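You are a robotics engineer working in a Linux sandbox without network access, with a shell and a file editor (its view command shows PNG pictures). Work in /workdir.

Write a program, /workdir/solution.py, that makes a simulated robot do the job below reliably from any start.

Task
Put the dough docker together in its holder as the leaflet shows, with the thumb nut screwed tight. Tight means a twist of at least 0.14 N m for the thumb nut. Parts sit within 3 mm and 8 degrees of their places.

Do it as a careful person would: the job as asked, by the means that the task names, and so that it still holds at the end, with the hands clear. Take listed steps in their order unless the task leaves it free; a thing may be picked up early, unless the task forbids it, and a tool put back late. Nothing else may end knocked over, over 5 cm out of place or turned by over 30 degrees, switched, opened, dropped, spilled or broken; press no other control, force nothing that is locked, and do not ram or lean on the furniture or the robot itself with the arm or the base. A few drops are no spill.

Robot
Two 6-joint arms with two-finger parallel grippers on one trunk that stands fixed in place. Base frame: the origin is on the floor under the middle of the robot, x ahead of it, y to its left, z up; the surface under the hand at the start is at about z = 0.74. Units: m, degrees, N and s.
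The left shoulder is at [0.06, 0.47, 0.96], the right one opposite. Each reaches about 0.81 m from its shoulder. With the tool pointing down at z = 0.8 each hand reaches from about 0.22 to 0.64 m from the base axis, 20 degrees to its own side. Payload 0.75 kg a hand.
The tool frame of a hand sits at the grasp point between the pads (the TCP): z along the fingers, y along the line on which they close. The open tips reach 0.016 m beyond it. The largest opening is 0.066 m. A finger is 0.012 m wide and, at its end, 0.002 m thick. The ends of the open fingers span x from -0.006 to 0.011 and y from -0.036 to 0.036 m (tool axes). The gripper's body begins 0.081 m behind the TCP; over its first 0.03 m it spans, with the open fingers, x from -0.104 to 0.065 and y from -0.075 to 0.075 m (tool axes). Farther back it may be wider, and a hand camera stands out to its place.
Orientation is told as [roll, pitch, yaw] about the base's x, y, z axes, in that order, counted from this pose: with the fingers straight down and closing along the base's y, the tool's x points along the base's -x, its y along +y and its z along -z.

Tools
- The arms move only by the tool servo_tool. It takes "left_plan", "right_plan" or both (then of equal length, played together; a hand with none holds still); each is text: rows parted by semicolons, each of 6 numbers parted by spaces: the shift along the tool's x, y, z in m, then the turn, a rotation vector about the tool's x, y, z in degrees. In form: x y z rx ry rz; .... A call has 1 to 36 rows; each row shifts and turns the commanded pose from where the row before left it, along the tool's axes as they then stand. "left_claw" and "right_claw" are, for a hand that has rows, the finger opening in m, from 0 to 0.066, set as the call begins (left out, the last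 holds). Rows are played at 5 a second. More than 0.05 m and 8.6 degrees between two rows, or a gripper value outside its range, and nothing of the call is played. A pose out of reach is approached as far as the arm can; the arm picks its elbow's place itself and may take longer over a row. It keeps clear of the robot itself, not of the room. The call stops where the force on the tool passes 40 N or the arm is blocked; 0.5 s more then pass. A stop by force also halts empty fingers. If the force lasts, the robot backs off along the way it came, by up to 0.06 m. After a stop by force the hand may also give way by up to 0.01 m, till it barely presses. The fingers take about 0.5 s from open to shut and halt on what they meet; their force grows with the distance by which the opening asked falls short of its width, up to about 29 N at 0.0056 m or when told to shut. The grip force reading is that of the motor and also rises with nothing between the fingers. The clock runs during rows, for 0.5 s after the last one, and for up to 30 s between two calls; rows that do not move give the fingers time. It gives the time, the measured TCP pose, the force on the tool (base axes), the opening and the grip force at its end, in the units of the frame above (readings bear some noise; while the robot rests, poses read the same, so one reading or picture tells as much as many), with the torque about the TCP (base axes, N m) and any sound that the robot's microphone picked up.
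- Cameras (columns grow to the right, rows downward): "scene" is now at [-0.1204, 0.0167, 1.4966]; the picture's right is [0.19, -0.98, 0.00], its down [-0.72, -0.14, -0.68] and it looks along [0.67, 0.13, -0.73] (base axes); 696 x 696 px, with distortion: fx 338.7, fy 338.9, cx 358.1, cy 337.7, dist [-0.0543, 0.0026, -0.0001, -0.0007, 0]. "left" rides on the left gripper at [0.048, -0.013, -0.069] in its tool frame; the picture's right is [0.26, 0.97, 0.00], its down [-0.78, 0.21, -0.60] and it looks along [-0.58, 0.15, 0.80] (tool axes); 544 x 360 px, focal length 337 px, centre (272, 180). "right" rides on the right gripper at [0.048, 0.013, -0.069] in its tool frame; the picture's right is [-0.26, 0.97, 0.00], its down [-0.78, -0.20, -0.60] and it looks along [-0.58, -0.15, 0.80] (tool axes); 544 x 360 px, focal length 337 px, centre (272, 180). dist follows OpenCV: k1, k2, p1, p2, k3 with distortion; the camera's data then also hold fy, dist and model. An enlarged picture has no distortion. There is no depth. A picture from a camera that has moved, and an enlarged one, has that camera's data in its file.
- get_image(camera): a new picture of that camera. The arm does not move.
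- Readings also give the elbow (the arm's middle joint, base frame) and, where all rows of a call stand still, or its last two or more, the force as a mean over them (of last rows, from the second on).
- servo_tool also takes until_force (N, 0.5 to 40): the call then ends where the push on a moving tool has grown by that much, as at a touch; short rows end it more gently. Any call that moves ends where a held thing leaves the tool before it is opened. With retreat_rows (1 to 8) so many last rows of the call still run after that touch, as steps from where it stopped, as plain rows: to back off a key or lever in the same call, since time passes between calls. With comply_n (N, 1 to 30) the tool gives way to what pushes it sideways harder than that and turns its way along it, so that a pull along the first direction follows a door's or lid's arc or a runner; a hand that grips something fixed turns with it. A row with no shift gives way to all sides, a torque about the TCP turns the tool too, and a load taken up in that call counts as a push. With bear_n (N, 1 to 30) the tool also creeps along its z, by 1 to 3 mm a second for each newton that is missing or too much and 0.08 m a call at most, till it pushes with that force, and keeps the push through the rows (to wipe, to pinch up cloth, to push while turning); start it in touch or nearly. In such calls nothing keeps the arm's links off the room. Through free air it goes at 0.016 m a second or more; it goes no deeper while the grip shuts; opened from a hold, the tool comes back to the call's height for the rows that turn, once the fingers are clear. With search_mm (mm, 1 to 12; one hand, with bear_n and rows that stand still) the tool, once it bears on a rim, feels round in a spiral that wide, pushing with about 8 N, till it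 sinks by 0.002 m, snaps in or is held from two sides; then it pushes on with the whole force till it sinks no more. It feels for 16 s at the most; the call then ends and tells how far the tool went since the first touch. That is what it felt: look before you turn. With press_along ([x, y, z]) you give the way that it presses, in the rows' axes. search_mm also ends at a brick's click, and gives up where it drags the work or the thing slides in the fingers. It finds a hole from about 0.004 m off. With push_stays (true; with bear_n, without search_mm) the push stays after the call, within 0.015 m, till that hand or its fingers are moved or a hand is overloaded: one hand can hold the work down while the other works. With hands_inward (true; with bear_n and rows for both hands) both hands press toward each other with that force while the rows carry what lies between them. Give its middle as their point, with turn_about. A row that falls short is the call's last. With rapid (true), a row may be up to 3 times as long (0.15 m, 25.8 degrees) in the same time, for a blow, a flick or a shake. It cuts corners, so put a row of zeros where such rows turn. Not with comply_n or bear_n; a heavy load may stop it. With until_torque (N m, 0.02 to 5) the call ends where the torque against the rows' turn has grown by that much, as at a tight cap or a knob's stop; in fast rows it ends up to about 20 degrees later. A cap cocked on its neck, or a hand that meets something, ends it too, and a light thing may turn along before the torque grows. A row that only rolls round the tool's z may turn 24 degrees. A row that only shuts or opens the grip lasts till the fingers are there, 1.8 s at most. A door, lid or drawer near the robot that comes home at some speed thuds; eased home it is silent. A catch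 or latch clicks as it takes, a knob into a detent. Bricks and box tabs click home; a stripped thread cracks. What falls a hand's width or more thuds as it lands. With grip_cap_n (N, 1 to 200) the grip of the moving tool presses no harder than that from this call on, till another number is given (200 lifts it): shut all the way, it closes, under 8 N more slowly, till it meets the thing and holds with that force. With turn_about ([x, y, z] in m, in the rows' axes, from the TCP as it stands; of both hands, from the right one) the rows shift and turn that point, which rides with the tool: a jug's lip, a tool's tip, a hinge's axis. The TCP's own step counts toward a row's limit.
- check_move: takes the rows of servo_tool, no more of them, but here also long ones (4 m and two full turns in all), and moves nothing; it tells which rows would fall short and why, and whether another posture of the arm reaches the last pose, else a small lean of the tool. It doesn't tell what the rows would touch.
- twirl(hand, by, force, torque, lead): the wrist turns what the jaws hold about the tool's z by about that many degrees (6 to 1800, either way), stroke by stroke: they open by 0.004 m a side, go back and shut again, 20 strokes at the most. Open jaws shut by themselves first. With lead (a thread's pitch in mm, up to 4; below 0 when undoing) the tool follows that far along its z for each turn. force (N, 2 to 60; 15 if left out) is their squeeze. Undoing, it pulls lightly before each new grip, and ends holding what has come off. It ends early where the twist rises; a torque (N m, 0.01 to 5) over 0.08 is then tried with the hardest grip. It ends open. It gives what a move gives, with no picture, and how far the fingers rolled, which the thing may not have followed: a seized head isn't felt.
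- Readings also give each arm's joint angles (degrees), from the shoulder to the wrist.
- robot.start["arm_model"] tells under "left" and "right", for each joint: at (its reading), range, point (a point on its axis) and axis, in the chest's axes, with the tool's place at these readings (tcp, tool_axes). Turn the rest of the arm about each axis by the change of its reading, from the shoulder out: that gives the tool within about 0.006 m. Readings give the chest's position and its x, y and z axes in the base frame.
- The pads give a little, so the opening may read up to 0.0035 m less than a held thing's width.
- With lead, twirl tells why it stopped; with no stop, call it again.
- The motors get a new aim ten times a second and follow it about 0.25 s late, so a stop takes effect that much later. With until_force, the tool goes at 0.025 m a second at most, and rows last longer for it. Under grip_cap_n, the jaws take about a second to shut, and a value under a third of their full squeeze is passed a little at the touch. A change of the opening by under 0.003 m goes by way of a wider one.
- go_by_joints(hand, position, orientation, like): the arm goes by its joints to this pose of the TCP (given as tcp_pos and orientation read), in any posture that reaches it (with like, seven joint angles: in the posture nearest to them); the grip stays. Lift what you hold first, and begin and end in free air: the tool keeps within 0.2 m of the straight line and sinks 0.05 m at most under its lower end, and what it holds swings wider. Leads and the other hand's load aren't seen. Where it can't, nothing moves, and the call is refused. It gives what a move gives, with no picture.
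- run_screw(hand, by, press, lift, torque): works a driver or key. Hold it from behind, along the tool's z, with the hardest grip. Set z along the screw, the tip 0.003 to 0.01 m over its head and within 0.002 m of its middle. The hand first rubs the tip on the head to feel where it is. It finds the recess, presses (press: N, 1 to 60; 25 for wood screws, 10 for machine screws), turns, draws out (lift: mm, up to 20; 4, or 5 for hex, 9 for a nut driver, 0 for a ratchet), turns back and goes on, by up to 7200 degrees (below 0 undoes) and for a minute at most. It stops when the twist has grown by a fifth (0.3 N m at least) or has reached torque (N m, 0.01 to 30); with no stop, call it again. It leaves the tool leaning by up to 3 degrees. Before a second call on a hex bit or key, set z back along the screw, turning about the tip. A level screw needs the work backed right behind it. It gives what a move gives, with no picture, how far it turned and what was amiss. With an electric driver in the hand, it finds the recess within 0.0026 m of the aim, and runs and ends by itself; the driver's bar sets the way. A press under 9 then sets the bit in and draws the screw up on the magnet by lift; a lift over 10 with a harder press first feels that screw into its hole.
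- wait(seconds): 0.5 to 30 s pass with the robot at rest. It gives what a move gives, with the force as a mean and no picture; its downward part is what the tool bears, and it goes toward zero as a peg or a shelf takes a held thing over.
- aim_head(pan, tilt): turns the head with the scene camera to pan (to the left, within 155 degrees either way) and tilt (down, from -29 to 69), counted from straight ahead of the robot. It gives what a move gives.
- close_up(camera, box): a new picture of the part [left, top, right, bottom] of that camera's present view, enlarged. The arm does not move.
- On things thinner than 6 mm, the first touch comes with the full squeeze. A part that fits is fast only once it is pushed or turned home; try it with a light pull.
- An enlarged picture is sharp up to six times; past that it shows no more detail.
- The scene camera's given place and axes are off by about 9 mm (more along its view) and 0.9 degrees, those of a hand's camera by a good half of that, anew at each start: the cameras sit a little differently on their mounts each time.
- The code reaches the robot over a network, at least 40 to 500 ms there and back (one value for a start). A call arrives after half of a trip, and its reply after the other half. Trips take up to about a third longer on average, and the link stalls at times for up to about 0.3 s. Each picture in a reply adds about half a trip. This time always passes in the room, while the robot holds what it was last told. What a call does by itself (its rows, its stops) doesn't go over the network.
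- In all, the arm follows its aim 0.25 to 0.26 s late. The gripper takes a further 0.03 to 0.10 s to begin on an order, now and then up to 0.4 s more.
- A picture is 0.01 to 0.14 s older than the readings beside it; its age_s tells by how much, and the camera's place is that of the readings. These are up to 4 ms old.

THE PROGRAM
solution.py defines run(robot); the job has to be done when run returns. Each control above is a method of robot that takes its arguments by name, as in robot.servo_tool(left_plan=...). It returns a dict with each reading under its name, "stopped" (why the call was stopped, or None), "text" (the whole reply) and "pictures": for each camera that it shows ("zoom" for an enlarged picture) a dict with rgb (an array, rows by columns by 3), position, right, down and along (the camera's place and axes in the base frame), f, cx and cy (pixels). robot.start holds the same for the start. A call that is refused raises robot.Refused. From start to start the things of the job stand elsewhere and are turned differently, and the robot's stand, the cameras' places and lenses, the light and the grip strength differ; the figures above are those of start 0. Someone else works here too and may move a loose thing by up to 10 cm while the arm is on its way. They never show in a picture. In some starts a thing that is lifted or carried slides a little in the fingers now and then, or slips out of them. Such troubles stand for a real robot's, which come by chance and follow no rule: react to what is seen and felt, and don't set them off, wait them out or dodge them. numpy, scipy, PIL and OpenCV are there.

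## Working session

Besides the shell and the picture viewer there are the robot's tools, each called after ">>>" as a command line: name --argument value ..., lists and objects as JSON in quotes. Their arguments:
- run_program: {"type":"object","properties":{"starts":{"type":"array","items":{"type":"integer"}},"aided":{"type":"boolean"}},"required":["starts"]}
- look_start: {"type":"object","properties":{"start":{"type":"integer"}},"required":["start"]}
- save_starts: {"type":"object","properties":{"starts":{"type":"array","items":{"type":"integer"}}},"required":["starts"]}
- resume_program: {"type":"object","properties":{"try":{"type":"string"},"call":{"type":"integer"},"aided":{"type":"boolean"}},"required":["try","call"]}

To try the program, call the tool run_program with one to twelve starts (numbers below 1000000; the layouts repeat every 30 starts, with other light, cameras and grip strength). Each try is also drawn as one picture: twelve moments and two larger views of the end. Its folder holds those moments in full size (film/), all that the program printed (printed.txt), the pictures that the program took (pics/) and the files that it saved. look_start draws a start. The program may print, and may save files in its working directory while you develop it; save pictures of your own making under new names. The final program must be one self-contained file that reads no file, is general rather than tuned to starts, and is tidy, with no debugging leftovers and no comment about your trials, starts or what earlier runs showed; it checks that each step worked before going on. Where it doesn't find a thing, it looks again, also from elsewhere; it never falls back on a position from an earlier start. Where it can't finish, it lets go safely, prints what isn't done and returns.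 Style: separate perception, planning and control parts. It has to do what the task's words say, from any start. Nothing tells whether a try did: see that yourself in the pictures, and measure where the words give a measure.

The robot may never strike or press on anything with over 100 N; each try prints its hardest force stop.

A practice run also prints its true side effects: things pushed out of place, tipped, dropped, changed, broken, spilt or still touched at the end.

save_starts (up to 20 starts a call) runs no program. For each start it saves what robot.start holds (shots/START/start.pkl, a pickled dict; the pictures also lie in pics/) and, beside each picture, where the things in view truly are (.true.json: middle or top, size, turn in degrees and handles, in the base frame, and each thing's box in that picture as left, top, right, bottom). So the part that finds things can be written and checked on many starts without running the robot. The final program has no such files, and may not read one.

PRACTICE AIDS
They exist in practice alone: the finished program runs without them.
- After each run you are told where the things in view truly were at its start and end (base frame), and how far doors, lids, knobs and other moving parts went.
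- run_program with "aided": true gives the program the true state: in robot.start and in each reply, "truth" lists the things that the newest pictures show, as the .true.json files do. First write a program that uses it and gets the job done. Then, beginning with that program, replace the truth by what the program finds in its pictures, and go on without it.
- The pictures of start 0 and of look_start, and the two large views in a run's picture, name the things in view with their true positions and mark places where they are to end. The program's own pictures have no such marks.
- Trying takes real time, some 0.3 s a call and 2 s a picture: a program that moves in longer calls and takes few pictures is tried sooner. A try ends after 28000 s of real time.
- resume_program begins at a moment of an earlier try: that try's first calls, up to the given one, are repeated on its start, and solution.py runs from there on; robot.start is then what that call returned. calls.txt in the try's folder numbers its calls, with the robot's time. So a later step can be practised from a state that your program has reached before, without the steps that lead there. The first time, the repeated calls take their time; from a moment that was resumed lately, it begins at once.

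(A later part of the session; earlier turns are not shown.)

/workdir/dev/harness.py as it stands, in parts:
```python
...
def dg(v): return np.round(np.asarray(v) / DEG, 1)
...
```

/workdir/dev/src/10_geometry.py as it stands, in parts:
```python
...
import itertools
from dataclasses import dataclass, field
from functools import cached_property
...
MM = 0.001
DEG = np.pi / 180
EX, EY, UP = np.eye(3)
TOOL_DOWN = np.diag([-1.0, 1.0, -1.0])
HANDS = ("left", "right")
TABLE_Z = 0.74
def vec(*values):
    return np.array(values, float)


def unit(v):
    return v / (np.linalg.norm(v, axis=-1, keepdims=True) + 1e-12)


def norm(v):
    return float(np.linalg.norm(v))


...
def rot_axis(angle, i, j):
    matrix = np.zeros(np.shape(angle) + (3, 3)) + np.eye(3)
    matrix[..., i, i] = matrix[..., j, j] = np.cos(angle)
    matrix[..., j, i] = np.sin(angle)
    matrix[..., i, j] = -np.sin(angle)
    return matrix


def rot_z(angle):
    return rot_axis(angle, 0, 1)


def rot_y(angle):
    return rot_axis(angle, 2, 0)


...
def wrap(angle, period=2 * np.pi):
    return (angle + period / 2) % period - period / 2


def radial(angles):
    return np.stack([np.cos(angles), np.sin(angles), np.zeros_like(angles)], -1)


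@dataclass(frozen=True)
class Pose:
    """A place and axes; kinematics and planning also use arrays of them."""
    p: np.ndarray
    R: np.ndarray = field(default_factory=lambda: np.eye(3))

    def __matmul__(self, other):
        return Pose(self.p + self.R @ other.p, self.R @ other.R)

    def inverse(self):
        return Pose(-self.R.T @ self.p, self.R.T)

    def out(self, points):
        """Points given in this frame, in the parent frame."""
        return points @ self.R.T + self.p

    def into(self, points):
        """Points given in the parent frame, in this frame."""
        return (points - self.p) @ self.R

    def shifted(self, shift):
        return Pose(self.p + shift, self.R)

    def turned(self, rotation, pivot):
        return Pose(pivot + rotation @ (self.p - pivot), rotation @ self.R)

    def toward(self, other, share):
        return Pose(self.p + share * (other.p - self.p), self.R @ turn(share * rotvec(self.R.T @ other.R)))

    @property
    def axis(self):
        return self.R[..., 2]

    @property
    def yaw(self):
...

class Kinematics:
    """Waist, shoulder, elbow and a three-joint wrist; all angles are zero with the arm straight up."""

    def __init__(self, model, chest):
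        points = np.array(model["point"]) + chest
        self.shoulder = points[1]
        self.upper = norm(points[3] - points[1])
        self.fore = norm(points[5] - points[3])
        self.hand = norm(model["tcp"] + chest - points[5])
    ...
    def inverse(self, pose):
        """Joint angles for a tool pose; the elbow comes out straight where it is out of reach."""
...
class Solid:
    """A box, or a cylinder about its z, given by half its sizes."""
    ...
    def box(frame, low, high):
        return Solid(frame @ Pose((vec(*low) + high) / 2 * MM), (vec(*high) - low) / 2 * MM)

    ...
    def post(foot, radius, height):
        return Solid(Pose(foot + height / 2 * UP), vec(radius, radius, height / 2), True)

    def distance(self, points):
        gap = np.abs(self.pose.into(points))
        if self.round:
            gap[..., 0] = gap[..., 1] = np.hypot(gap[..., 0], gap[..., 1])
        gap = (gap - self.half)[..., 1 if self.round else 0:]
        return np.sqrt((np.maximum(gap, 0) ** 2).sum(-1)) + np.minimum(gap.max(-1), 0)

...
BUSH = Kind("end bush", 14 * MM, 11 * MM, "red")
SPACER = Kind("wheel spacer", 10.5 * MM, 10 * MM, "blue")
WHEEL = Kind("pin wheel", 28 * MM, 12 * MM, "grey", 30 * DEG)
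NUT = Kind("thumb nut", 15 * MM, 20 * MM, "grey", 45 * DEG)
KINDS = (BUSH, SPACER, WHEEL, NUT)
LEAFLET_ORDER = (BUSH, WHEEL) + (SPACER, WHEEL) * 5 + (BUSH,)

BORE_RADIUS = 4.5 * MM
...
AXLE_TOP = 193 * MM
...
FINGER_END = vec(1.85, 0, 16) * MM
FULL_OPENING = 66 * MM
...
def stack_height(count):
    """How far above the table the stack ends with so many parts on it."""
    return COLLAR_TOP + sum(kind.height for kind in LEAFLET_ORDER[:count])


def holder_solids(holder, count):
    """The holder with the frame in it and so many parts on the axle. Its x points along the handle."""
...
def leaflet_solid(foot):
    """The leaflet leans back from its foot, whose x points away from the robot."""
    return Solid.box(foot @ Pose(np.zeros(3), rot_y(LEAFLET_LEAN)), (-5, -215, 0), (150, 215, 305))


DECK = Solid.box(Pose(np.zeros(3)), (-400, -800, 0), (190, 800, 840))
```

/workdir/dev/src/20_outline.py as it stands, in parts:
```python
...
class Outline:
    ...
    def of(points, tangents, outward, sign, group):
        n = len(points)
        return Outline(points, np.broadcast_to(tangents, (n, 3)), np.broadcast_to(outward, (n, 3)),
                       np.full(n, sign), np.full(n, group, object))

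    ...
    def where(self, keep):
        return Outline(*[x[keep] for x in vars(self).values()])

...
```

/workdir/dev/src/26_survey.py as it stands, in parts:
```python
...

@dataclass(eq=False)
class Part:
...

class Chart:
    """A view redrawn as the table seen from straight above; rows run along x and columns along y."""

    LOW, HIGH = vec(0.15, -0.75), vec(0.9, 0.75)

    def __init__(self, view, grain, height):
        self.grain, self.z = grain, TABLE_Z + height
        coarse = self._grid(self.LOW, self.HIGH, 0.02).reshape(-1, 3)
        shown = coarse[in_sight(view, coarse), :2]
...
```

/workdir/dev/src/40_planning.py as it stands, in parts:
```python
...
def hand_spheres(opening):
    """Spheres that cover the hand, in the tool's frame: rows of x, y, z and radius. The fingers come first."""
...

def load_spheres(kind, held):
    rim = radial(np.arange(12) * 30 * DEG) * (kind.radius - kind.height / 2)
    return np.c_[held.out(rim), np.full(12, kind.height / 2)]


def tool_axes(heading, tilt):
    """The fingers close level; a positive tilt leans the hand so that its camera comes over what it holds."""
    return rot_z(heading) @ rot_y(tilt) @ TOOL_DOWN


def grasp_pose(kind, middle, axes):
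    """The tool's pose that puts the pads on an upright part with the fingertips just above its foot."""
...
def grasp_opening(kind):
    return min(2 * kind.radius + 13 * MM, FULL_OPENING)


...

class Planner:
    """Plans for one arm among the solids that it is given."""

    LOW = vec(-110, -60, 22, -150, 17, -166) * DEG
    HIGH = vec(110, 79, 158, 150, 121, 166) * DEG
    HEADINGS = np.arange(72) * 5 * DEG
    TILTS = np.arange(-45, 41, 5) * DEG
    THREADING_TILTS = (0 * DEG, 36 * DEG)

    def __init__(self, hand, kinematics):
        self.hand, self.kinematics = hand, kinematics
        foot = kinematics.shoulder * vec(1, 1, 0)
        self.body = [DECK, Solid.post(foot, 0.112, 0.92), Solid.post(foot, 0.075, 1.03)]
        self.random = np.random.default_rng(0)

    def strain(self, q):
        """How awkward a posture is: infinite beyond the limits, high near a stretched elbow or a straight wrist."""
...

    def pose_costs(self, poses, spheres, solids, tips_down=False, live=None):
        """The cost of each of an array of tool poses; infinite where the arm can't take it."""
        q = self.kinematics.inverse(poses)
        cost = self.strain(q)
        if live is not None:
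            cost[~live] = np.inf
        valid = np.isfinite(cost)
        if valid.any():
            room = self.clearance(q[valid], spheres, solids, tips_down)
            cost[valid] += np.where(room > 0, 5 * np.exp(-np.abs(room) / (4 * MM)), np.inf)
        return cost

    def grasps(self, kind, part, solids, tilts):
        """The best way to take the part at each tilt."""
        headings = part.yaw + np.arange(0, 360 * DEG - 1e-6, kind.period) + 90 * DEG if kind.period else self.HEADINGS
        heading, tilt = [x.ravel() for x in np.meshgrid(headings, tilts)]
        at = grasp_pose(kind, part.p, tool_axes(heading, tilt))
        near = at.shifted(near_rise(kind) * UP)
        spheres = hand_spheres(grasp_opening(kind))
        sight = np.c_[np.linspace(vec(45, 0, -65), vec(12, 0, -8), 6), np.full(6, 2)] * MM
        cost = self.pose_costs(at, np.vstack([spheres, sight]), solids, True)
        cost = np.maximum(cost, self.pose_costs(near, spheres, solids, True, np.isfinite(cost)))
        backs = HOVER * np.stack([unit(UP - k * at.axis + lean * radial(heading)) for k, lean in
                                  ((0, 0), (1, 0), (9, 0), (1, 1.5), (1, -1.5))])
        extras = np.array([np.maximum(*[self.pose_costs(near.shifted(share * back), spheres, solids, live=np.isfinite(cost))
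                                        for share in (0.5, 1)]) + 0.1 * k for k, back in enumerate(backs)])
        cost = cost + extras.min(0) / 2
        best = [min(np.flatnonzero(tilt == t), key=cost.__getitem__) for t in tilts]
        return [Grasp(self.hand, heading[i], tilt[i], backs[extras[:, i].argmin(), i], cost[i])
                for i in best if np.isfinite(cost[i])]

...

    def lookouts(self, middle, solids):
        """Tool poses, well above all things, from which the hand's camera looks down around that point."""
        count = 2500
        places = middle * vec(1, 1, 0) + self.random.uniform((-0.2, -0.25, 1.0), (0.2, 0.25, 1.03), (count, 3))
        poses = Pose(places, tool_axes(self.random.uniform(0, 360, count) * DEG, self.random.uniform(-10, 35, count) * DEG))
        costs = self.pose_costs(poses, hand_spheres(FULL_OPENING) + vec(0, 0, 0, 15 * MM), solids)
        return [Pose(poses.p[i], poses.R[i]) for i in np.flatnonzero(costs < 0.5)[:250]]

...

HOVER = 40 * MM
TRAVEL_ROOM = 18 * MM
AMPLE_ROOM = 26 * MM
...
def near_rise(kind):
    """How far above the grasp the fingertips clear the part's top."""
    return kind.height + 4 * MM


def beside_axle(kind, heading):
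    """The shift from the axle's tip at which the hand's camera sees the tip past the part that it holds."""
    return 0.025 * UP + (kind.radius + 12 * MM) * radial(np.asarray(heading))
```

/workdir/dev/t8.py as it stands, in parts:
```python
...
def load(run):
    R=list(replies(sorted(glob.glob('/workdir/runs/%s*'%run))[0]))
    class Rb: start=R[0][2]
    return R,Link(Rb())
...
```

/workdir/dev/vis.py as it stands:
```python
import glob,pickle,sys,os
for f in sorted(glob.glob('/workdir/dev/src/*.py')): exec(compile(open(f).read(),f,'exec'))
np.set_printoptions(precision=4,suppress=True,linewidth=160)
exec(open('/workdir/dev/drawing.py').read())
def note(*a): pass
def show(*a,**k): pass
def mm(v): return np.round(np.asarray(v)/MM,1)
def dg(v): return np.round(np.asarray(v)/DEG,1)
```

View /tmp/a.png

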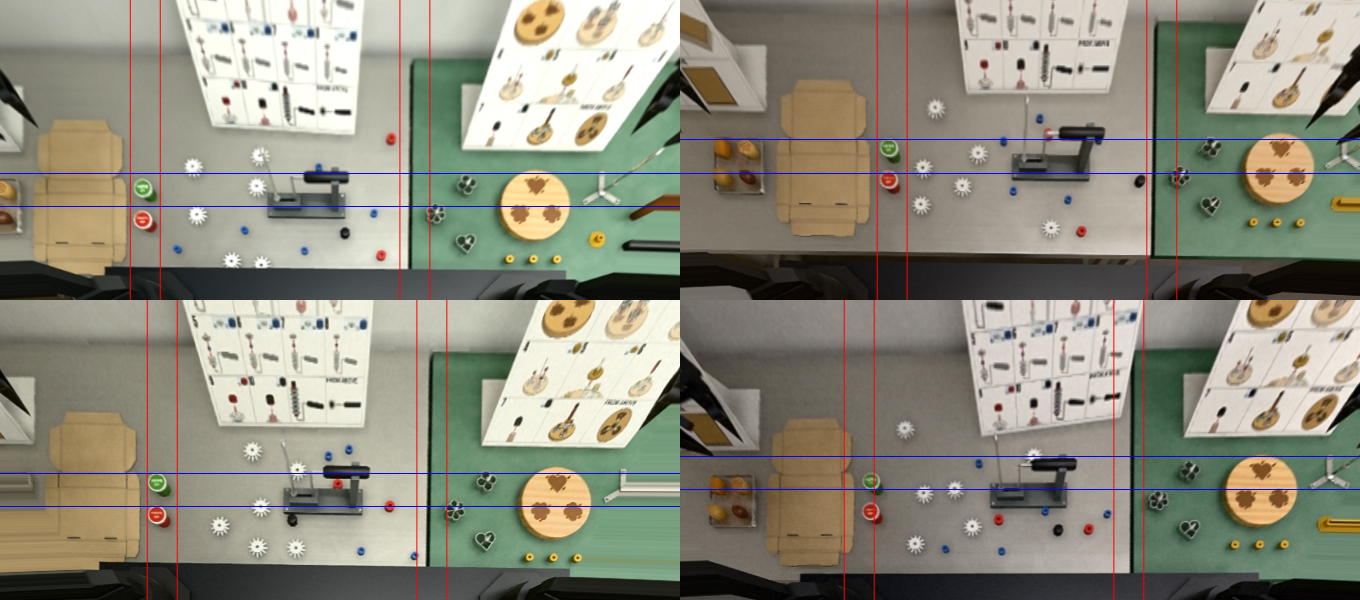

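```bash
cd /workdir; python3 - <<'E'
p='dev/src/10_geometry.py';s=open(p).read()
s=s.replace('''DECK = Solid.box(Pose(np.zeros(3)), (-400, -800, 0), (190, 800, 840))
''','''DECK = Solid.box(ORIGIN, (-400, -800, 0), (190, 800, 840))


@dataclass(eq=False)
class Part:
    kind: Kind
    pose: Pose

    @property
    def solid(self):
        return Solid.post(self.pose.p - self.kind.height / 2 * UP, self.kind.radius, self.kind.height)


@dataclass
class World:
    """What is known of the table: the holder, the leaflet, the loose parts and how many parts are on the axle."""
    holder: Pose = None
    leaflet: Pose = None
    parts: list = field(default_factory=list)
    count: int = 0

    @property
    def tip(self):
        return self.holder.p + AXLE_TOP * UP

    def missing(self, kind):
        """How many loose parts of that kind are still to be found."""
        return ASSEMBLY[self.count:].count(kind) - sum(part.kind is kind for part in self.parts)

    def fixtures(self, count=None):
        return holder_solids(self.holder, self.count if count is None else count) + [leaflet_solid(self.leaflet)]

    def solids(self, without=None, count=None):
        """All that a hand has to keep clear of. Other people's things may stand to both sides of the parts."""
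        if self.holder is None:
            return [Solid.box(ORIGIN, (190, -1000, 0), (1000, 1000, 950))]
        solids = self.fixtures(count) + [part.solid for part in self.parts if part is not without]
        for side in (1, -1):
            edge = max([0.28] + [side * (part.pose.p - self.holder.p)[1] for part in self.parts]) / MM + 50
            for near, gap, height in ((-400, 0, 42), (120, 150, 275)):
                low, high = sorted((side * (edge + gap), side * 1500))
                solids.append(Solid.box(Pose(self.holder.p), (near, low, 0), (600, high, height)))
        return solids
''')
s=s.replace('''class Kinematics:''','''ORIGIN = Pose(np.zeros(3))


class Kinematics:''')
s=s.replace('''LEAFLET_ORDER = (BUSH, WHEEL) + (SPACER, WHEEL) * 5 + (BUSH,)
''','''STACK = (BUSH, WHEEL) + (SPACER, WHEEL) * 5 + (BUSH,)
ASSEMBLY = STACK + (NUT,)
''').replace('LEAFLET_ORDER[:count]','ASSEMBLY[:count]')
open(p,'w').write(s)
p='dev/src/26_survey.py';s=open(p).read()
a=s.index('@dataclass(eq=False)');b=s.index('class Chart')
s=s[:a]+s[b:]
open(p,'w').write(s)

p='dev/src/40_planning.py';s=open(p).read()
a=s.index('@dataclass\nclass Grasp');b=s.index('class Planner')
s=s[:a]+'''@dataclass
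class Grasp:
    """How to take a part or put it down: the hand comes from `back` beyond a point just above it."""
    hand: str
    heading: float
    tilt: float
    back: np.ndarray
    cost: float


@dataclass
class Station:
    """How the hand stands at the axle; with the nut it turns clockwise from there by `stroke`."""
    heading: float
    tilt: float
    stroke: float
    cost: float


@dataclass
class Drag:
    """How to draw a part along the table by `shift`, with one corner of an open finger on its middle."""
    hand: str
    axes: np.ndarray
    corner: np.ndarray
    back: np.ndarray
    shift: np.ndarray
    cost: float

    def pose(self, point):
        return Pose(point - self.axes @ self.corner, self.axes)


'''+s[b:]
a=s.index('    def grasps(');b=s.index('    def lookouts')
s=s[:a]+'''    def approaches(self, near, spheres, solids, live):
        """For each of an array of poses, the best way back from it to a roomy place, and that way's cost."""
        leans = (0 * near.axis, -near.axis, -9 * near.axis, 1.5 * near.R[..., 0] - near.axis, -1.5 * near.R[..., 0] - near.axis)
        backs = HOVER * unit(UP + np.array(leans) + 0.3 * np.abs(np.array(leans)[..., 2:]) * UP)
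        costs = np.array([np.maximum(self.pose_costs(near.shifted(back / 2), spheres, solids, live=live),
                                     self.pose_costs(near.shifted(back), spheres, solids, live=live, spare=HOVER_ROOM))
                          + 0.1 * k for k, back in enumerate(backs)])
        return backs[costs.argmin(0), np.arange(len(live))], costs.min(0) / 2

    def grasps(self, kind, middle, solids, tilts):
        """The best way to take a part at each tilt."""
        heading, tilt = [x.ravel() for x in np.meshgrid(self.HEADINGS, tilts)]
        at = grasp_pose(kind, middle, tool_axes(heading, tilt))
        near = at.shifted(near_rise(kind) * UP)
        spheres = hand_spheres(grasp_opening(kind))
        cost = self.strain(self.kinematics.inverse(at)).reshape(len(tilts), -1)
        cost = self.pose_costs(at, np.vstack([spheres, sight_spheres(FINGER_END)]), solids, True)
        cost = np.maximum(cost, self.pose_costs(near, spheres, solids, True, np.isfinite(cost)))
        fourth = np.sort(cost.reshape(len(tilts), -1), 1)[:, 3].repeat(len(self.HEADINGS))
        backs, extra = self.approaches(near, spheres, solids, np.isfinite(cost) & (cost <= fourth))
        cost = cost + extra
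        best = [min(np.flatnonzero(tilt == t), key=cost.__getitem__) for t in tilts]
        return [Grasp(self.hand, heading[i], tilt[i], backs[i], cost[i]) for i in best if np.isfinite(cost[i])]

    def reach_costs(self, kind, places, tilts):
        """For each place, the least strain with which the hand gets there, whatever may stand in its way."""
        heading, tilt = [x.ravel() for x in np.meshgrid(self.HEADINGS[::3], tilts)]
        at = grasp_pose(kind, places[:, None], tool_axes(heading, tilt))
        return self.strain(self.kinematics.inverse(Pose(at.p, np.broadcast_to(at.R, at.p.shape + (3,))))).min(1)

    def station(self, kind, tilt, tip, headings):
        """The best of the headings for putting a part over the axle, and for guiding it down or turning it."""
        def costs(turned, drop):
            at = grasp_pose(kind, tip + (kind.height / 2 - drop) * UP, tool_axes(headings - turned, np.full(len(headings), tilt)))
            q = self.kinematics.inverse(at)
            return self.strain(q) + 0.2 * np.abs(q[:, 3])

        stations = []
        for stroke, extra in ((135 * DEG, 0), (90 * DEG, 0.7)) if kind is NUT else ((0, 0),):
            poses = [(0, -0.025)] + ([(t, 0.005) for t in np.linspace(-12 * DEG, stroke, 12)] if stroke else [(0, 0), (0, GUIDED)])
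            each = np.array([costs(*pose) for pose in poses])
            cost = (each.mean(0) + each.max(0)) / 2 + extra + ((tilt - 20 * DEG) / (18 * DEG)) ** 2
            stations.append(Station(headings[cost.argmin()], tilt, stroke, cost.min()))
        return min(stations, key=lambda station: station.cost)

    def touches(self, top, solids):
        """Ways to set a corner of an open finger on that point, as drags of no length; the best first."""
        count = 5000
        angles = self.random.uniform((-180, -55, -55), (180, 55, 55), (count, 3)).T * DEG
        axes = rot_z(angles[0]) @ rot_axis(angles[1], 1, 2) @ rot_y(angles[2]) @ TOOL_DOWN
        corners = FINGER_END + vec(4.9 * MM, FULL_OPENING / 2 + MM, 0) * np.c_[
            -np.sign(axes[:, 2, 0]), self.random.choice((-1, 1), count), np.zeros(count)]
        pointed = (np.abs(axes[:, 2, 0]) > np.sin(12 * DEG)) & (axes[:, 2, 2] < -np.cos(55 * DEG))
        at = Pose(top - (axes @ corners[..., None])[..., 0], axes)
        spheres = hand_spheres(FULL_OPENING)
        cost = np.full(count, np.inf)
        for side in (1, -1):
            mine = pointed & (corners[:, 1] * side > 0)
            sight = sight_spheres(FINGER_END + side * FULL_OPENING / 2 * EY)
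            cost[mine] = self.pose_costs(at, np.vstack([spheres, sight]), solids, live=mine)[mine]
        near = at.shifted(TOUCH_RISE * UP)
        cost = np.maximum(cost, self.pose_costs(near, spheres, solids, live=np.isfinite(cost)))
        backs, extra = self.approaches(near, spheres, solids, np.isfinite(cost) & (cost <= np.sort(cost)[80]))
        cost = cost + extra
        return [Drag(self.hand, axes[i], corners[i], backs[i], np.zeros(3), cost[i])
                for i in np.argsort(cost) if np.isfinite(cost[i])]

    def drag(self, touches, top, shift, solids):
        """The best of the touches for drawing a part by that shift and leaving it there, or None."""
        at = Pose(np.array([t.pose(top).p for t in touches]), np.array([t.axes for t in touches]))
        cost = np.array([t.cost for t in touches])
        worst = np.zeros(len(touches))
        for offset in [shift + HOVER / 2 * UP] + list(np.linspace(shift, 0 * shift, int(norm(shift) / 0.015) + 2)):
            worst = np.maximum(worst, self.pose_costs(at.shifted(offset), hand_spheres(FULL_OPENING), solids, live=np.isfinite(worst)))
        i = (cost / 2 + worst).argmin()
        return replace(touches[i], shift=shift, cost=cost[i] / 2 + worst[i]) if np.isfinite(worst[i]) else None

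'''+s[b:]
s=s.replace("        cost = self.strain(self.kinematics.inverse(at)).reshape(len(tilts), -1)\n","")
s=s.replace('''    def pose_costs(self, poses, spheres, solids, tips_down=False, live=None):''','''    def pose_costs(self, poses, spheres, solids, tips_down=False, live=None, spare=0.0):''')
s=s.replace('''            cost[valid] += np.where(room > 0, 5 * np.exp(-np.abs(room) / (4 * MM)), np.inf)''','''            cost[valid] += np.where(room > 0, 5 * np.exp((spare - np.abs(room)) / (4 * MM)), np.inf)''')
s=s.replace('''def load_spheres''','''def sight_spheres(point):
    """Small spheres along the hand camera's line of sight to that point of the tool's frame."""
    return np.c_[np.linspace(vec(48, 0, -69) * MM, point, 9)[:7], np.full(7, MM)]


def load_spheres''')
s=s.replace('''    THREADING_TILTS = (0 * DEG, 36 * DEG)
''','''    THREADING_TILTS = np.arange(10, 36, 5) * DEG
''')
a=s.index('def beside_axle');s=s[:a].rstrip()+'\n'
s=s.replace('''HOVER = 40 * MM
''','''HOVER = 45 * MM
HOVER_ROOM = 4 * MM
GUIDED = 70 * MM
TOUCH_RISE = 8 * MM
''')
open(p,'w').write(s)
s=open('dev/src/10_geometry.py').read().replace('import dataclass, field','import dataclass, field, replace');open('dev/src/10_geometry.py','w').write(s)
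E
cat > dev/src/42_strategy.py <<'E'


# ---- Choosing what to do next ----------------------------------------------------------

@dataclass
class Transfer:
    """Take a part from the table to the axle."""
    part: Part
    grasp: Grasp
    station: Station
    cost: float


@dataclass
class Relay:
    """Take a part to a handier spot on the table."""
    part: Part
    grasp: Grasp
    spot: np.ndarray
    placing: Grasp
    cost: float


class Strategy:
    """Chooses the part, the hand and the way. Parts that lie awkwardly are moved while the axle is still bare."""

    DETOUR = 2.5

    def __init__(self, world, planners):
        self.world, self.planners = world, planners

    def stations(self, planner, kind, turned=0.0):
        """The usable station at each tilt. A wheel, `turned` so far in the hand, is to end with its pins in line."""
        headings = planner.HEADINGS if kind is not WHEEL else self.world.holder.yaw - turned + np.arange(12) * kind.period
        stations = [planner.station(kind, tilt, self.world.tip, headings) for tilt in planner.THREADING_TILTS]
        return {station.tilt: station for station in stations if np.isfinite(station.cost)}

    def transfers(self, part, solids):
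        found = []
        for planner in self.planners.values():
            tilts = list(self.stations(planner, part.kind))
            for grasp in planner.grasps(part.kind, part.pose.p, solids, tilts) if tilts else ():
                station = self.stations(planner, part.kind, part.pose.yaw - grasp.heading).get(grasp.tilt)
                if station:
                    found.append(Transfer(part, grasp, station, grasp.cost + station.cost))
        return found

    def transfer_cost(self, part, solids):
        """By how much the best transfer of a part is worse than that of one that lies ideally."""
        ideal = min(s.cost for planner in self.planners.values() for s in self.stations(planner, part.kind).values())
        return min([transfer.cost for transfer in self.transfers(part, solids)] + [np.inf]) - ideal

    def lifts(self, part, solids):
        """All ways to take the part up, the best first."""
        grasps = [g for planner in self.planners.values() for g in planner.grasps(part.kind, part.pose.p, solids, planner.TILTS)]
        return sorted(grasps, key=lambda grasp: grasp.cost + (grasp.tilt / (50 * DEG)) ** 2)

    def free_spots(self, part, room):
        """Places on the table with so much room around the part, the nearest first."""
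        world = self.world
        x, y = np.meshgrid(np.arange(0.25, world.leaflet.p[0], 0.02), world.holder.p[1] + np.arange(-0.34, 0.3, 0.02))
        spots = np.c_[x.ravel(), y.ravel(), np.full(x.size, TABLE_Z + part.kind.height / 2)]
        gaps = np.min([solid.distance(spots) for solid in world.solids(part)], 0)
        spots = spots[gaps > part.kind.radius + room]
        return spots[np.argsort(np.linalg.norm(spots - part.pose.p, axis=1))]

    def handy(self, kind, spots):
        """Which spots lie well within the reach of a hand that also gets to the axle."""
        costs = [planner.reach_costs(kind, spots, [tilt]) + station.cost
                 for planner in self.planners.values() for tilt, station in self.stations(planner, kind).items()]
        return np.min(costs, 0) < np.min(costs) + 0.8

    def relay_with(self, part, grasp):
        """Where to put down a part that is held with that grasp, or None."""
        planner, world = self.planners[grasp.hand], self.world
        spots = self.free_spots(part, 30 * MM)
        strain = planner.reach_costs(part.kind, spots, [grasp.tilt])
        spots = spots[self.handy(part.kind, spots) & (strain < strain.min() + 1.5)]
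        relays = []
        for spot in spots[::len(spots) // 12 + 1]:
            for placing in planner.grasps(part.kind, spot, world.solids(part), [grasp.tilt]):
                onward = self.transfer_cost(Part(part.kind, Pose(spot)), world.solids(part, len(STACK)))
                relays.append(Relay(part, grasp, spot, placing, grasp.cost + placing.cost / 2 + onward))
            if relays and relays[-1].cost < grasp.cost + 0.7:
                break
        return cheapest(relays)

    def relay(self, part):
        lifts = self.lifts(part, self.world.solids(part))
        return next(filter(None, (self.relay_with(part, grasp) for grasp in lifts[:4])), None)

    def drag(self, part):
        """A way to draw the part along the table to where it can be taken up, or None."""
        world, kind = self.world, part.kind
        solids, top = world.solids(part), part.pose.p + (kind.height / 2 - 2 * MM) * UP
        touches = {hand: planner.touches(top, solids) for hand, planner in self.planners.items()}
        drags = []
        for direction in radial(np.arange(24) * 15 * DEG):
            way = part.pose.p + np.arange(0, 0.24, 0.01)[:, None] * direction
            gaps = np.min([solid.distance(way + 3 * MM * UP) for solid in solids], 0) - kind.radius
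            blocked = np.flatnonzero(gaps < np.minimum(gaps[0] + (np.arange(len(way)) - 1) * MM, 4 * MM))
            for spot in way[4:min([len(way), *blocked]):3]:
                drag = cheapest([self.planners[hand].drag(found, top, spot - part.pose.p, solids) for hand, found in touches.items() if found])
                if drag is None:
                    break
                lifts = self.lifts(Part(kind, Pose(spot)), solids)
                if lifts:
                    drags.append(replace(drag, cost=drag.cost + lifts[0].cost + 8 * norm(drag.shift)))
                    if lifts[0].cost < 1:
                        break
        return cheapest(drags)

    def tidying(self, part):
        """A relay or a drag that makes the part easier to bring to the axle, or None."""
        direct = self.transfer_cost(part, self.world.solids(part, len(STACK)))
        if direct < self.DETOUR + 1:
            return None
        relay = self.relay(part)
        bound = min(direct, relay.cost + self.DETOUR) if relay else direct
        drag = self.drag(part) if bound > 3 * self.DETOUR else None
        if drag and drag.cost + self.DETOUR < bound:
            return drag
        return relay if bound < direct else None

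    def next_transfer(self, hand):
        """The best transfer of the kind of part that comes next; the hand that is at work is preferred."""
        parts = [part for part in self.world.parts if part.kind is ASSEMBLY[self.world.count]]
        transfers = [transfer for part in parts for transfer in self.transfers(part, self.world.solids(part))]
        return min(transfers, key=lambda transfer: transfer.cost - 0.5 * (transfer.grasp.hand == hand), default=None)


def cheapest(plans):
    return min((plan for plan in plans if plan and np.isfinite(plan.cost)), key=lambda plan: plan.cost, default=None)
E
cat > dev/t6.py <<'E'
exec(open('/workdir/dev/vis.py').read())
import json,time
LEAF={0:(215,-13,-4),1:(210,49,1),2:(222,-15,0),3:(200,-52,1),4:(218,-43,1),5:(193,15,3),6:(215,11,0),7:(212,-5,5),8:(190,52,0),9:(207,-148,8),17:(215,-60,0)}
def layout(s):
    S=pickle.load(open(f'/workdir/shots/{s}/start.pkl','rb'))
    T=json.load(open(f'/workdir/shots/{s}/pics/000_scene.true.json'))['things'];F=[t for t in T if t['name']=='docker frame'][0]['centre']
    H=Pose(vec(F[0],F[1]+.096,.74),rot_z(-90*DEG));P={h:Planner(h,Kinematics(S['arm_model'][h],vec(*S['chest position']))) for h in HANDS}
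    l=LEAF.get(s,(205,0,0))
    W=World(H,Pose(H.p+vec(l[0],l[1],0)*MM,rot_z(l[2]*DEG)),[Part(k,Pose(vec(*t['centre']),rot_z(t['yaw']*DEG))) for t in T for k in KINDS if k.name==t['name']])
    return W,Strategy(W,P)
N={BUSH:'B',SPACER:'S',WHEEL:'W',NUT:'N'}
def solve(W,S):
    line=[];ok=True
    for part in W.parts:
        for _ in range(4):
            t=time.time();m=S.tidying(part);t=time.time()-t
            if m is None: break
            uv=mm(W.holder.into(part.pose.p))[:2]
            if isinstance(m,Drag): line.append('%s%s DRAG %s %s c%.1f (%.0fs)'%(N[part.kind],uv,m.hand[0],mm(W.holder.R.T@m.shift)[:2],m.cost,t));part.pose=part.pose.shifted(m.shift)
            else: line.append('%s%s relay %s%d c%.1f (%.0fs)'%(N[part.kind],uv,m.grasp.hand[0],round(m.grasp.tilt/DEG),m.cost,t));part.pose=Pose(m.spot)
    hand=None;seq=[]
    for k in ASSEMBLY:
        t=S.next_transfer(hand)
        if t is None: seq.append('[NONE %s %s]'%(N[k],[mm(W.holder.into(p.pose.p))[:2] for p in W.parts if p.kind is k]));ok=False;W.parts.remove([p for p in W.parts if p.kind is k][0])
        else: hand=t.grasp.hand;seq.append('%s%.1f%s%d'%(N[k],t.cost,hand[0],round(t.grasp.tilt/DEG))+('/%d'%round(t.station.stroke/DEG) if k is NUT else ''));W.parts.remove(t.part)
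        W.count+=1
    return ok,line,seq
if __name__=='__main__':
  for s in map(int,sys.argv[1:]):
    W,S=layout(s);t0=time.time();ok,line,seq=solve(W,S)
    print(s,W.holder.p[:2],' | '.join(line),'\n     ',' '.join(seq),round(time.time()-t0,1),flush=True)
E
export OMP_NUM_THREADS=1; (python3 dev/t6.py 0 1 2 3 4 5 6 7 8 9 > /tmp/o1 2>&1 &  python3 dev/t6.py 10 11 12 13 14 15 16 17 18 19 > /tmp/o2 2>&1; wait); cat /tmp/o1 /tmp/o2
```

```text
0 [0.4  0.17] B[329. 199.] relay r35 c1.2 (1s) | S[280. -20.] relay r10 c0.6 (1s) 
      B0.8l25 W0.1l20 S0.1l20 W0.1l20 S0.1l20 W0.1l20 S0.3l25 W0.2l25 S0.5l25 W0.3l25 S1.1l30 W0.8l30 B3.6l30 N2.4l10/135 6.0
Traceback (most recent call last):
  File "/workdir/dev/t6.py", line 30, in <module>
    W,S=layout(s);t0=time.time();ok,line,seq=solve(W,S)
                                             ~~~~~^^^^^
  File "/workdir/dev/t6.py", line 24, in solve
    if t is None: seq.append('[NONE %s %s]'%(N[k],[mm(W.holder.into(p.pose.p))[:2] for p in W.parts if p.kind is k]));ok=False;W.parts.remove([p for p in W.parts if p.kind is k][0])
                                                                                                                                              ~~~~~~~~~~~~~~~~~~~~~~~~~~~~~~~~~~~^^^
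IndexError: list index out of range
10 [0.4  0.12] S[  55. -179.] relay l-20 c0.7 (1s) | W[52. 73.] relay l-25 c3.2 (0s) | S[291. -31.] relay r5 c1.1 (1s) | S[108. -89.] relay r-20 c1.1 (2s) 
      B2.2r35 W0.1l20 S0.1l20 W0.1l20 S0.1l20 W0.1l20 S0.3l20 W0.1l20 S0.4l15 W0.2l20 S0.9l25 W0.5l30 B2.3r35 N3.2l35/90 7.9
11 [ 0.4  -0.13]  
      B0.3r20 W0.1r20 S0.1r20 W0.1r20 S0.1r20 W0.4r20 S0.2r20 W0.4r20 S0.7r25 W0.5r30 S0.9r20 W0.6r25 B1.1r30 N0.8r10/135 4.5
Traceback (most recent call last):
  File "/workdir/dev/t6.py", line 30, in <module>
    W,S=layout(s);t0=time.time();ok,line,seq=solve(W,S)
                                             ~~~~~^^^^^
  File "/workdir/dev/t6.py", line 16, in solve
    t=time.time();m=S.tidying(part);t=time.time()-t
                    ~~~~~~~~~^^^^^^
  File "/workdir/dev/src/42_strategy.py", line 115, in tidying
    direct = self.transfer_cost(part, self.world.solids(part, len(STACK)))
  File "/workdir/dev/src/42_strategy.py", line 50, in transfer_cost
    ideal = min(s.cost for planner in self.planners.values() for s in self.stations(planner, part.kind).values())
ValueError: min() iterable argument is empty
```

```bash
cd /workdir; cat > /tmp/v4.py <<'E'
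__name__='x';exec(open('/workdir/dev/t6.py').read())
W,S=layout(12);P=S.planners['left']
S0=pickle.load(open('/workdir/shots/0/start.pkl','rb'));print(S0['arm_model']['left']['range'],S0['arm_model']['left']['at'])
for tilt in(25,-25):
  for h in range(0,360,15):
    q=P.kinematics.inverse(grasp_pose(NUT,W.tip+.005*UP,tool_axes(h*DEG,tilt*DEG)))
    if q[2]>0: print(tilt,h,dg(q),round(float(P.strain(q)),2))
for x,y in[(.5,-.03),(.5,.07),(.45,.02),(.4,.07),(.4,-.03),(.5,.27),(.4,.12),(.5,.02)]:
  for hand in HANDS:
    P=S.planners[hand];out=[]
    for tilt in(-35,-25,-15,15,20,25,30,35):
        hs=np.arange(360)*DEG;q=P.kinematics.inverse(grasp_pose(NUT,vec(x,y,.938),tool_axes(hs,np.full(360,tilt*DEG))));ok=np.isfinite(P.strain(q))
        runs=[len(list(g)) for k,g in itertools.groupby(np.r_[ok,ok]) if k];out.append('%d:%d'%(tilt,min(360,max(runs+[0]))))
    print(x,y,hand,*out)
E
python3 /tmp/v4.py
```

```text
[[-175.0, 175.0], [-104.0, 70.0], [0.0, 0.0], [2.0, 178.0], [-175.0, 175.0], [-105.0, 126.0], [-175.0, 175.0]] [49.61, 3.29, 0.0, 82.67, 0.06, 94.7, 49.53]
25 60 [ -40.5   63.7   20.   -24.6   91.3 -102.1] inf
25 75 [ -41.2   54.8   36.7  -22.8   77.8 -113.5] 0.34
25 90 [ -42.7   49.3   46.6  -19.6   67.7 -127.8] 0.0
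25 105 [ -44.7   45.7   53.   -14.2   60.2 -144.9] 0.0
25 120 [ -47.1   43.7   56.4   -6.5   55.6 -164.6] 1.65
25 135 [-49.8  43.4  57.    2.5  54.7 174.2] inf
25 150 [-52.4  44.6  54.9  11.   57.7 153.6] 0.06
25 165 [-54.7  47.5  49.9  17.5  64.  135.2] 0.0
25 180 [-56.4  52.1  41.7  21.6  72.9 119.6] 0.09
25 195 [-57.4  59.   29.   23.9  84.5 106.8] 1.04
-25 0 [-56.1  52.6  40.5  21.5  73.5 -59.8] 0.13
-25 15 [-57.1  59.4  27.9  23.8  85.  -72.6] 1.17
-25 240 [-40.8  64.1  18.9 -24.5  91.8  77.3] inf
-25 255 [-41.5  55.3  35.5 -22.7  78.3  66. ] 0.42
-25 270 [-42.9  49.9  45.3 -19.5  68.3  51.7] 0.01
-25 285 [-44.9  46.3  51.6 -14.1  60.9  34.7] 0.0
-25 300 [-47.2  44.4  54.9  -6.4  56.4  15.2] 0.0
-25 315 [-49.8  44.   55.5   2.5  55.5  -5.7] 0.0
-25 330 [-52.3  45.3  53.5  10.8  58.4 -26.1] 0.0
-25 345 [-54.4  48.1  48.6  17.3  64.6 -44.3] 0.0
0.5 -0.03 left -35:74 -25:0 -15:0 15:0 20:0 25:0 30:17 35:30
0.5 -0.03 right -35:123 -25:101 -15:0 15:0 20:29 25:41 30:49 35:55
0.5 0.07 left -35:149 -25:139 -15:110 15:46 20:55 25:60 30:65 35:68
0.5 0.07 right -35:0 -25:0 -15:0 15:0 20:0 25:0 30:0 35:0
0.45 0.02 left -35:149 -25:137 -15:108 15:44 20:54 25:60 30:64 35:67
0.45 0.02 right -35:120 -25:94 -15:0 15:0 20:24 25:39 30:47 35:52
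0.4 0.07 left -35:218 -25:234 -15:280 15:125 20:113 25:107 30:104 35:102
0.4 0.07 right -35:107 -25:73 -15:0 15:0 20:6 25:29 30:39 35:47
0.4 -0.03 left -35:140 -25:125 -15:83 15:33 20:46 25:54 30:59 35:63
0.4 -0.03 right -35:186 -25:190 -15:197 15:87 20:86 25:86 30:86 35:87
0.5 0.27 left -35:271 -25:332 -15:330 15:338 20:340 25:154 30:136 35:129
0.5 0.27 right -35:0 -25:0 -15:0 15:0 20:0 25:0 30:0 35:0
0.4 0.12 left -35:264 -25:315 -15:330 15:338 20:341 25:145 30:132 35:125
0.4 0.12 right -35:51 -25:0 -15:0 15:0 20:0 25:0 30:0 35:19
0.5 0.02 left -35:116 -25:88 -15:0 15:0 20:20 25:36 30:45 35:51
0.5 0.02 right -35:83 -25:0 -15:0 15:0 20:0 25:2 30:24 35:35
```

```bash
cd /workdir; python3 - <<'E'
p='dev/src/40_planning.py';s=open(p).read()
s=s.replace('''    THREADING_TILTS = np.arange(10, 36, 5) * DEG
''','''    THREADING_TILTS = np.arange(10, 41, 5) * DEG
    SCREWING_TILTS = np.arange(-40, 21, 5) * DEG
''')
s=s.replace('''        stations = []
        for stroke, extra in ((135 * DEG, 0), (90 * DEG, 0.7)) if kind is NUT else ((0, 0),):''','''        stations = []
        leaning = ((tilt - (0 if kind is NUT else 20 * DEG)) / ((28 if kind is NUT else 18) * DEG)) ** 2
        for stroke, extra in ((180 * DEG, 0), (135 * DEG, 0.3), (90 * DEG, 1), (45 * DEG, 5)) if kind is NUT else ((0, 0),):''')
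s=s.replace("+ extra + ((tilt - 20 * DEG) / (18 * DEG)) ** 2","+ extra + leaning")
open(p,'w').write(s)
p='dev/src/42_strategy.py';s=open(p).read()
s=s.replace('''        stations = [planner.station(kind, tilt, self.world.tip, headings) for tilt in planner.THREADING_TILTS]
        return {station.tilt: station for station in stations if np.isfinite(station.cost)}
''','''        key = (planner.hand, kind, round(headings[0], 3), *np.round(self.world.tip, 3))
        if key not in self._stations:
            tilts = planner.SCREWING_TILTS if kind is NUT else planner.THREADING_TILTS
            stations = [planner.station(kind, tilt, self.world.tip, headings) for tilt in tilts]
            self._stations[key] = {station.tilt: station for station in stations if np.isfinite(station.cost)}
        return self._stations[key]
''').replace('''        self.world, self.planners = world, planners
''','''        self.world, self.planners = world, planners
        self._stations = {}
''').replace("self.world.holder.yaw - turned + np.arange(12) * kind.period","wrap(self.world.holder.yaw - turned, kind.period) + np.arange(12) * kind.period")
open(p,'w').write(s)
p='dev/t6.py';s=open(p).read()
s=s.replace("        t=S.next_transfer(hand)\n","        if not [p for p in W.parts if p.kind is k]: W.count+=1;continue\n        t=S.next_transfer(hand)\n")
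open(p,'w').write(s)
E
export OMP_NUM_THREADS=1; (python3 dev/t6.py 0 1 2 3 4 5 6 7 8 9 > /tmp/o1 2>&1 &  python3 dev/t6.py 10 11 12 13 14 15 16 17 18 19 > /tmp/o2 2>&1; wait); cat /tmp/o1 /tmp/o2
```

```text
0 [0.4  0.17] B[329. 199.] relay r35 c1.2 (1s) | S[280. -20.] relay r10 c0.6 (0s) 
      B0.8l25 W0.1l20 S0.1l20 W0.1l20 S0.1l20 W0.1l20 S0.3l25 W0.2l25 S0.5l25 W0.3l25 S1.1l30 W0.8l30 B3.6l30 N0.7l-20/180 3.9
1 [0.4  0.07] S[223.   8.] relay r-40 c1.1 (1s) | W[88. 81.] relay l-45 c4.2 (0s) | S[249. -48.] relay r-15 c0.7 (0s) 
      B0.5r30 W0.1l20 S0.6r30 W0.1l20 S0.6r30 W0.1l20 S0.7r30 W0.1l20 S2.2l25 W0.3l25 W0.5l20 B0.5r30 N2.3l-30/180 4.2
2 [0.45 0.17] B[297.  77.] relay r10 c0.6 (0s) | S[132.  73.] DRAG l [-49.5  49.5] c9.6 (0s) | S[311. 207.] relay r40 c3.7 (1s) | B[195. 145.] relay r-40 c1.5 (0s) | N[61. 62.] DRAG l [-38.6  10.4] c1.4 (2s) | N[22.4 72.4] relay l20 c0.9 (0s) 
      B0.1l20 W0.1l20 S0.1l20 W0.1l20 S0.2l20 W0.1l20 S0.2l15 W0.1l20 S0.7l25 W0.2l25 S1.6l25 W0.5l25 B0.6l30 N0.1l0/180 5.2
3 [0.45 0.02] W[57. 81.] DRAG r [96.6 25.9] c5.5 (1s) 
      B0.8r30 W0.1l20 S0.1l20 W0.1l20 S0.2l25 W0.1l20 S0.4r30 W0.1l20 S1.8r20 W0.2l25 S1.8r20 W1.7r25 B1.1r25 N4.2r-35/90 2.8
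4 [ 0.5  -0.03] B[71. 98.] DRAG r [96.6 25.9] c5.4 (0s) | S[ 46. 145.] relay r-40 c2.7 (0s) 
      B0.4r25 W0.4r25 S0.4r25 W1.2l35 S0.4r25 W1.2l35 S0.4r30 W1.2l35 S1.4l35 W1.2l35 W1.3l35 B0.7r30 N3.0r-30/90 2.1
5 [ 0.4  -0.03] W[ 146. -189.] relay r-25 c0.5 (0s) 
      B0.2l25 W0.1l25 S0.2l25 W0.2l25 S0.1r20 W0.1r20 S0.2r15 W0.2r20 S0.3r15 W0.3l20 S1.6r15 W0.5l30 B2.8r35 N1.2r-10/135 3.1
6 [0.4  0.12] B[122.  49.] DRAG l [-28.3  28.3] c7.3 (1s) | B[93.7 77.3] relay l35 c1.2 (0s) | N[ -9. -57.] relay l-40 c0.8 (1s) 
      B0.1l20 W0.1l20 S0.4l25 W0.1l20 S2.5l35 W0.1l20 S2.2r35 W0.1l20 S2.4r35 W0.4l25 W0.7l15 B4.5r35 N0.3l-10/180 4.5
7 [0.45 0.02]  
      B0.5r30 W0.4r30 S0.4r30 W0.4r30 S0.5r30 W0.1l20 S1.7r20 W0.2l25 S3.0r35 W0.2l25 S4.2r25 W5.0r25 B0.5r30 N3.2r-35/90 3.4
8 [ 0.4  -0.03]  
      B0.1r20 W0.3r20 S0.1r20 W0.3r25 S0.1r20 W0.1l25 S2.9r35 W0.2l25 S4.3l40 W0.2l25 W0.4l30 B0.2r25 N0.9r-10/135 3.2
9 [0.45 0.07] W[ 94. 117.] DRAG r [34.6 20. ] c2.9 (2s) 
      B0.1l20 W0.1l20 S0.1l20 W0.1l20 S0.1l20 W0.1l20 S0.1l20 W0.1l20 S1.2r35 W0.5l25 S2.6l30 W2.6r35 B1.2r35 N1.2l-20/135 4.8
10 [0.4  0.12] S[  55. -179.] relay l-20 c0.7 (0s) | W[52. 73.] relay l-25 c3.2 (0s) | S[108. -89.] relay r-20 c1.3 (1s) | N[118. 125.] relay l35 c0.3 (1s) 
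      B2.3r35 W0.1l20 S0.1l20 W0.1l20 S0.1l20 W0.1l20 S0.3l20 W0.1l20 S1.2l20 W0.2l20 S2.8r35 W0.5l30 B2.3r35 N0.0l0/180 5.9
11 [ 0.4  -0.13]  
      B0.3r20 W0.1r20 S0.1r20 W0.1r20 S0.1r20 W0.4r20 S0.2r20 W0.4r20 S0.7r25 W0.5r30 S0.9r20 W0.6r25 B1.1r30 N0.4r-5/180 2.9
12 [0.45 0.02] W[  2. 108.] relay l35 c0.6 (0s) | N[ 334. -184.] relay r20 c0.6 (1s) 
      B0.7r25 W0.4r30 S0.4r30 W0.1l20 S0.1l20 W0.1l20 S0.1l20 W0.2l25 S0.1l20 W0.3l25 W3.4l25 B1.9r35 N2.5l-30/90 3.2
13 [0.45 0.02] S[109.  58.] DRAG r [34.6 20. ] c9.9 (1s) | W[-19.  65.] DRAG l [-28.3  28.3] c1.8 (1s) 
      B0.8r30 W0.4r30 S0.4r30 W0.1l20 S0.4l30 W0.1l25 S0.4r30 W0.2l25 S0.5r30 W0.3l25 S3.9r35 W0.4l25 B2.3r30 N3.5r-30/90 5.3
14 [0.5  0.27] W[124.  84.] DRAG l [-38.6  10.4] c3.6 (1s) | W[85.4 94.4] relay l35 c1.3 (0s) | S[291. 117.] relay r-45 c3.5 (0s) | B[240.  49.] relay r-40 c2.1 (0s) 
      B0.1l20 W0.1l20 S0.1l20 W0.1l20 S0.1l20 W0.1l20 S0.1l20 W0.1l20 S0.1l20 W0.1l20 S0.2l25 W0.9l25 B0.1l20 N0.0l0/180 4.2
15 [0.5  0.07] S[ 285. -115.] relay r5 c0.2 (0s) | S[286.   9.] relay r5 c0.1 (0s) | W[141. 121.] DRAG r [40. -0.] c3.4 (1s) | W[181. 121.] relay r-40 c0.9 (0s) | S[ 309. -189.] relay r5 c0.5 (0s) | N[313.  57.] relay r-5 c1.8 (1s) 
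      B0.1l20 W0.1l20 S0.1l20 W0.1l20 S0.1l20 W0.1l20 S0.1l20 W0.1l25 S0.2l25 W0.2l25 S0.6l30 W1.4l30 [NONE B [array([38., 63.])]] N2.1l-20/90 5.8
16 [0.45 0.02]  
      B0.6r25 W0.4r30 S0.4r30 W0.2l25 S0.4l30 W0.2l25 S0.4l30 W0.2l25 S1.8r20 W0.1l20 S5.0r30 W0.2l25 B1.1r30 N3.2r-35/90 3.7
17 [0.45 0.02] W[113.  70.] DRAG r [67.6 18.1] c2.6 (1s) | N[298.  38.] relay r0 c0.4 (0s) 
      B0.4r30 W0.5r30 S0.4r30 W0.6r30 S0.5r25 W0.2l25 S0.1l20 W0.2l25 S0.1l20 W1.6r25 S4.2r30 W2.1l35 B1.0r35 N2.1l-25/90 3.2
18 [0.4  0.07] B[193. -50.] relay r-40 c1.2 (1s) 
      B0.5r30 W0.1l20 S0.1l20 W0.1l20 S0.3l15 W0.1l20 S0.6r30 W0.1l20 W2.1l35 W2.5l35 B0.8r30 N2.0l-35/180 2.5
19 [0.45 0.12] B[-3. 51.] DRAG l [-10.4  38.6] c2.3 (1s) | S[ 330. -117.] relay r0 c0.5 (0s) | S[189.  62.] relay r-40 c2.5 (0s) | N[345. -67.] relay r0 c0.1 (1s) 
      B0.1l20 W0.1l20 S0.1l20 W0.1l20 S0.1l20 W0.1l20 S0.2l20 W0.1l20 S0.4l25 W0.1l20 S0.4l25 W1.9l35 B0.1l20 N0.1l0/180 3.7
```

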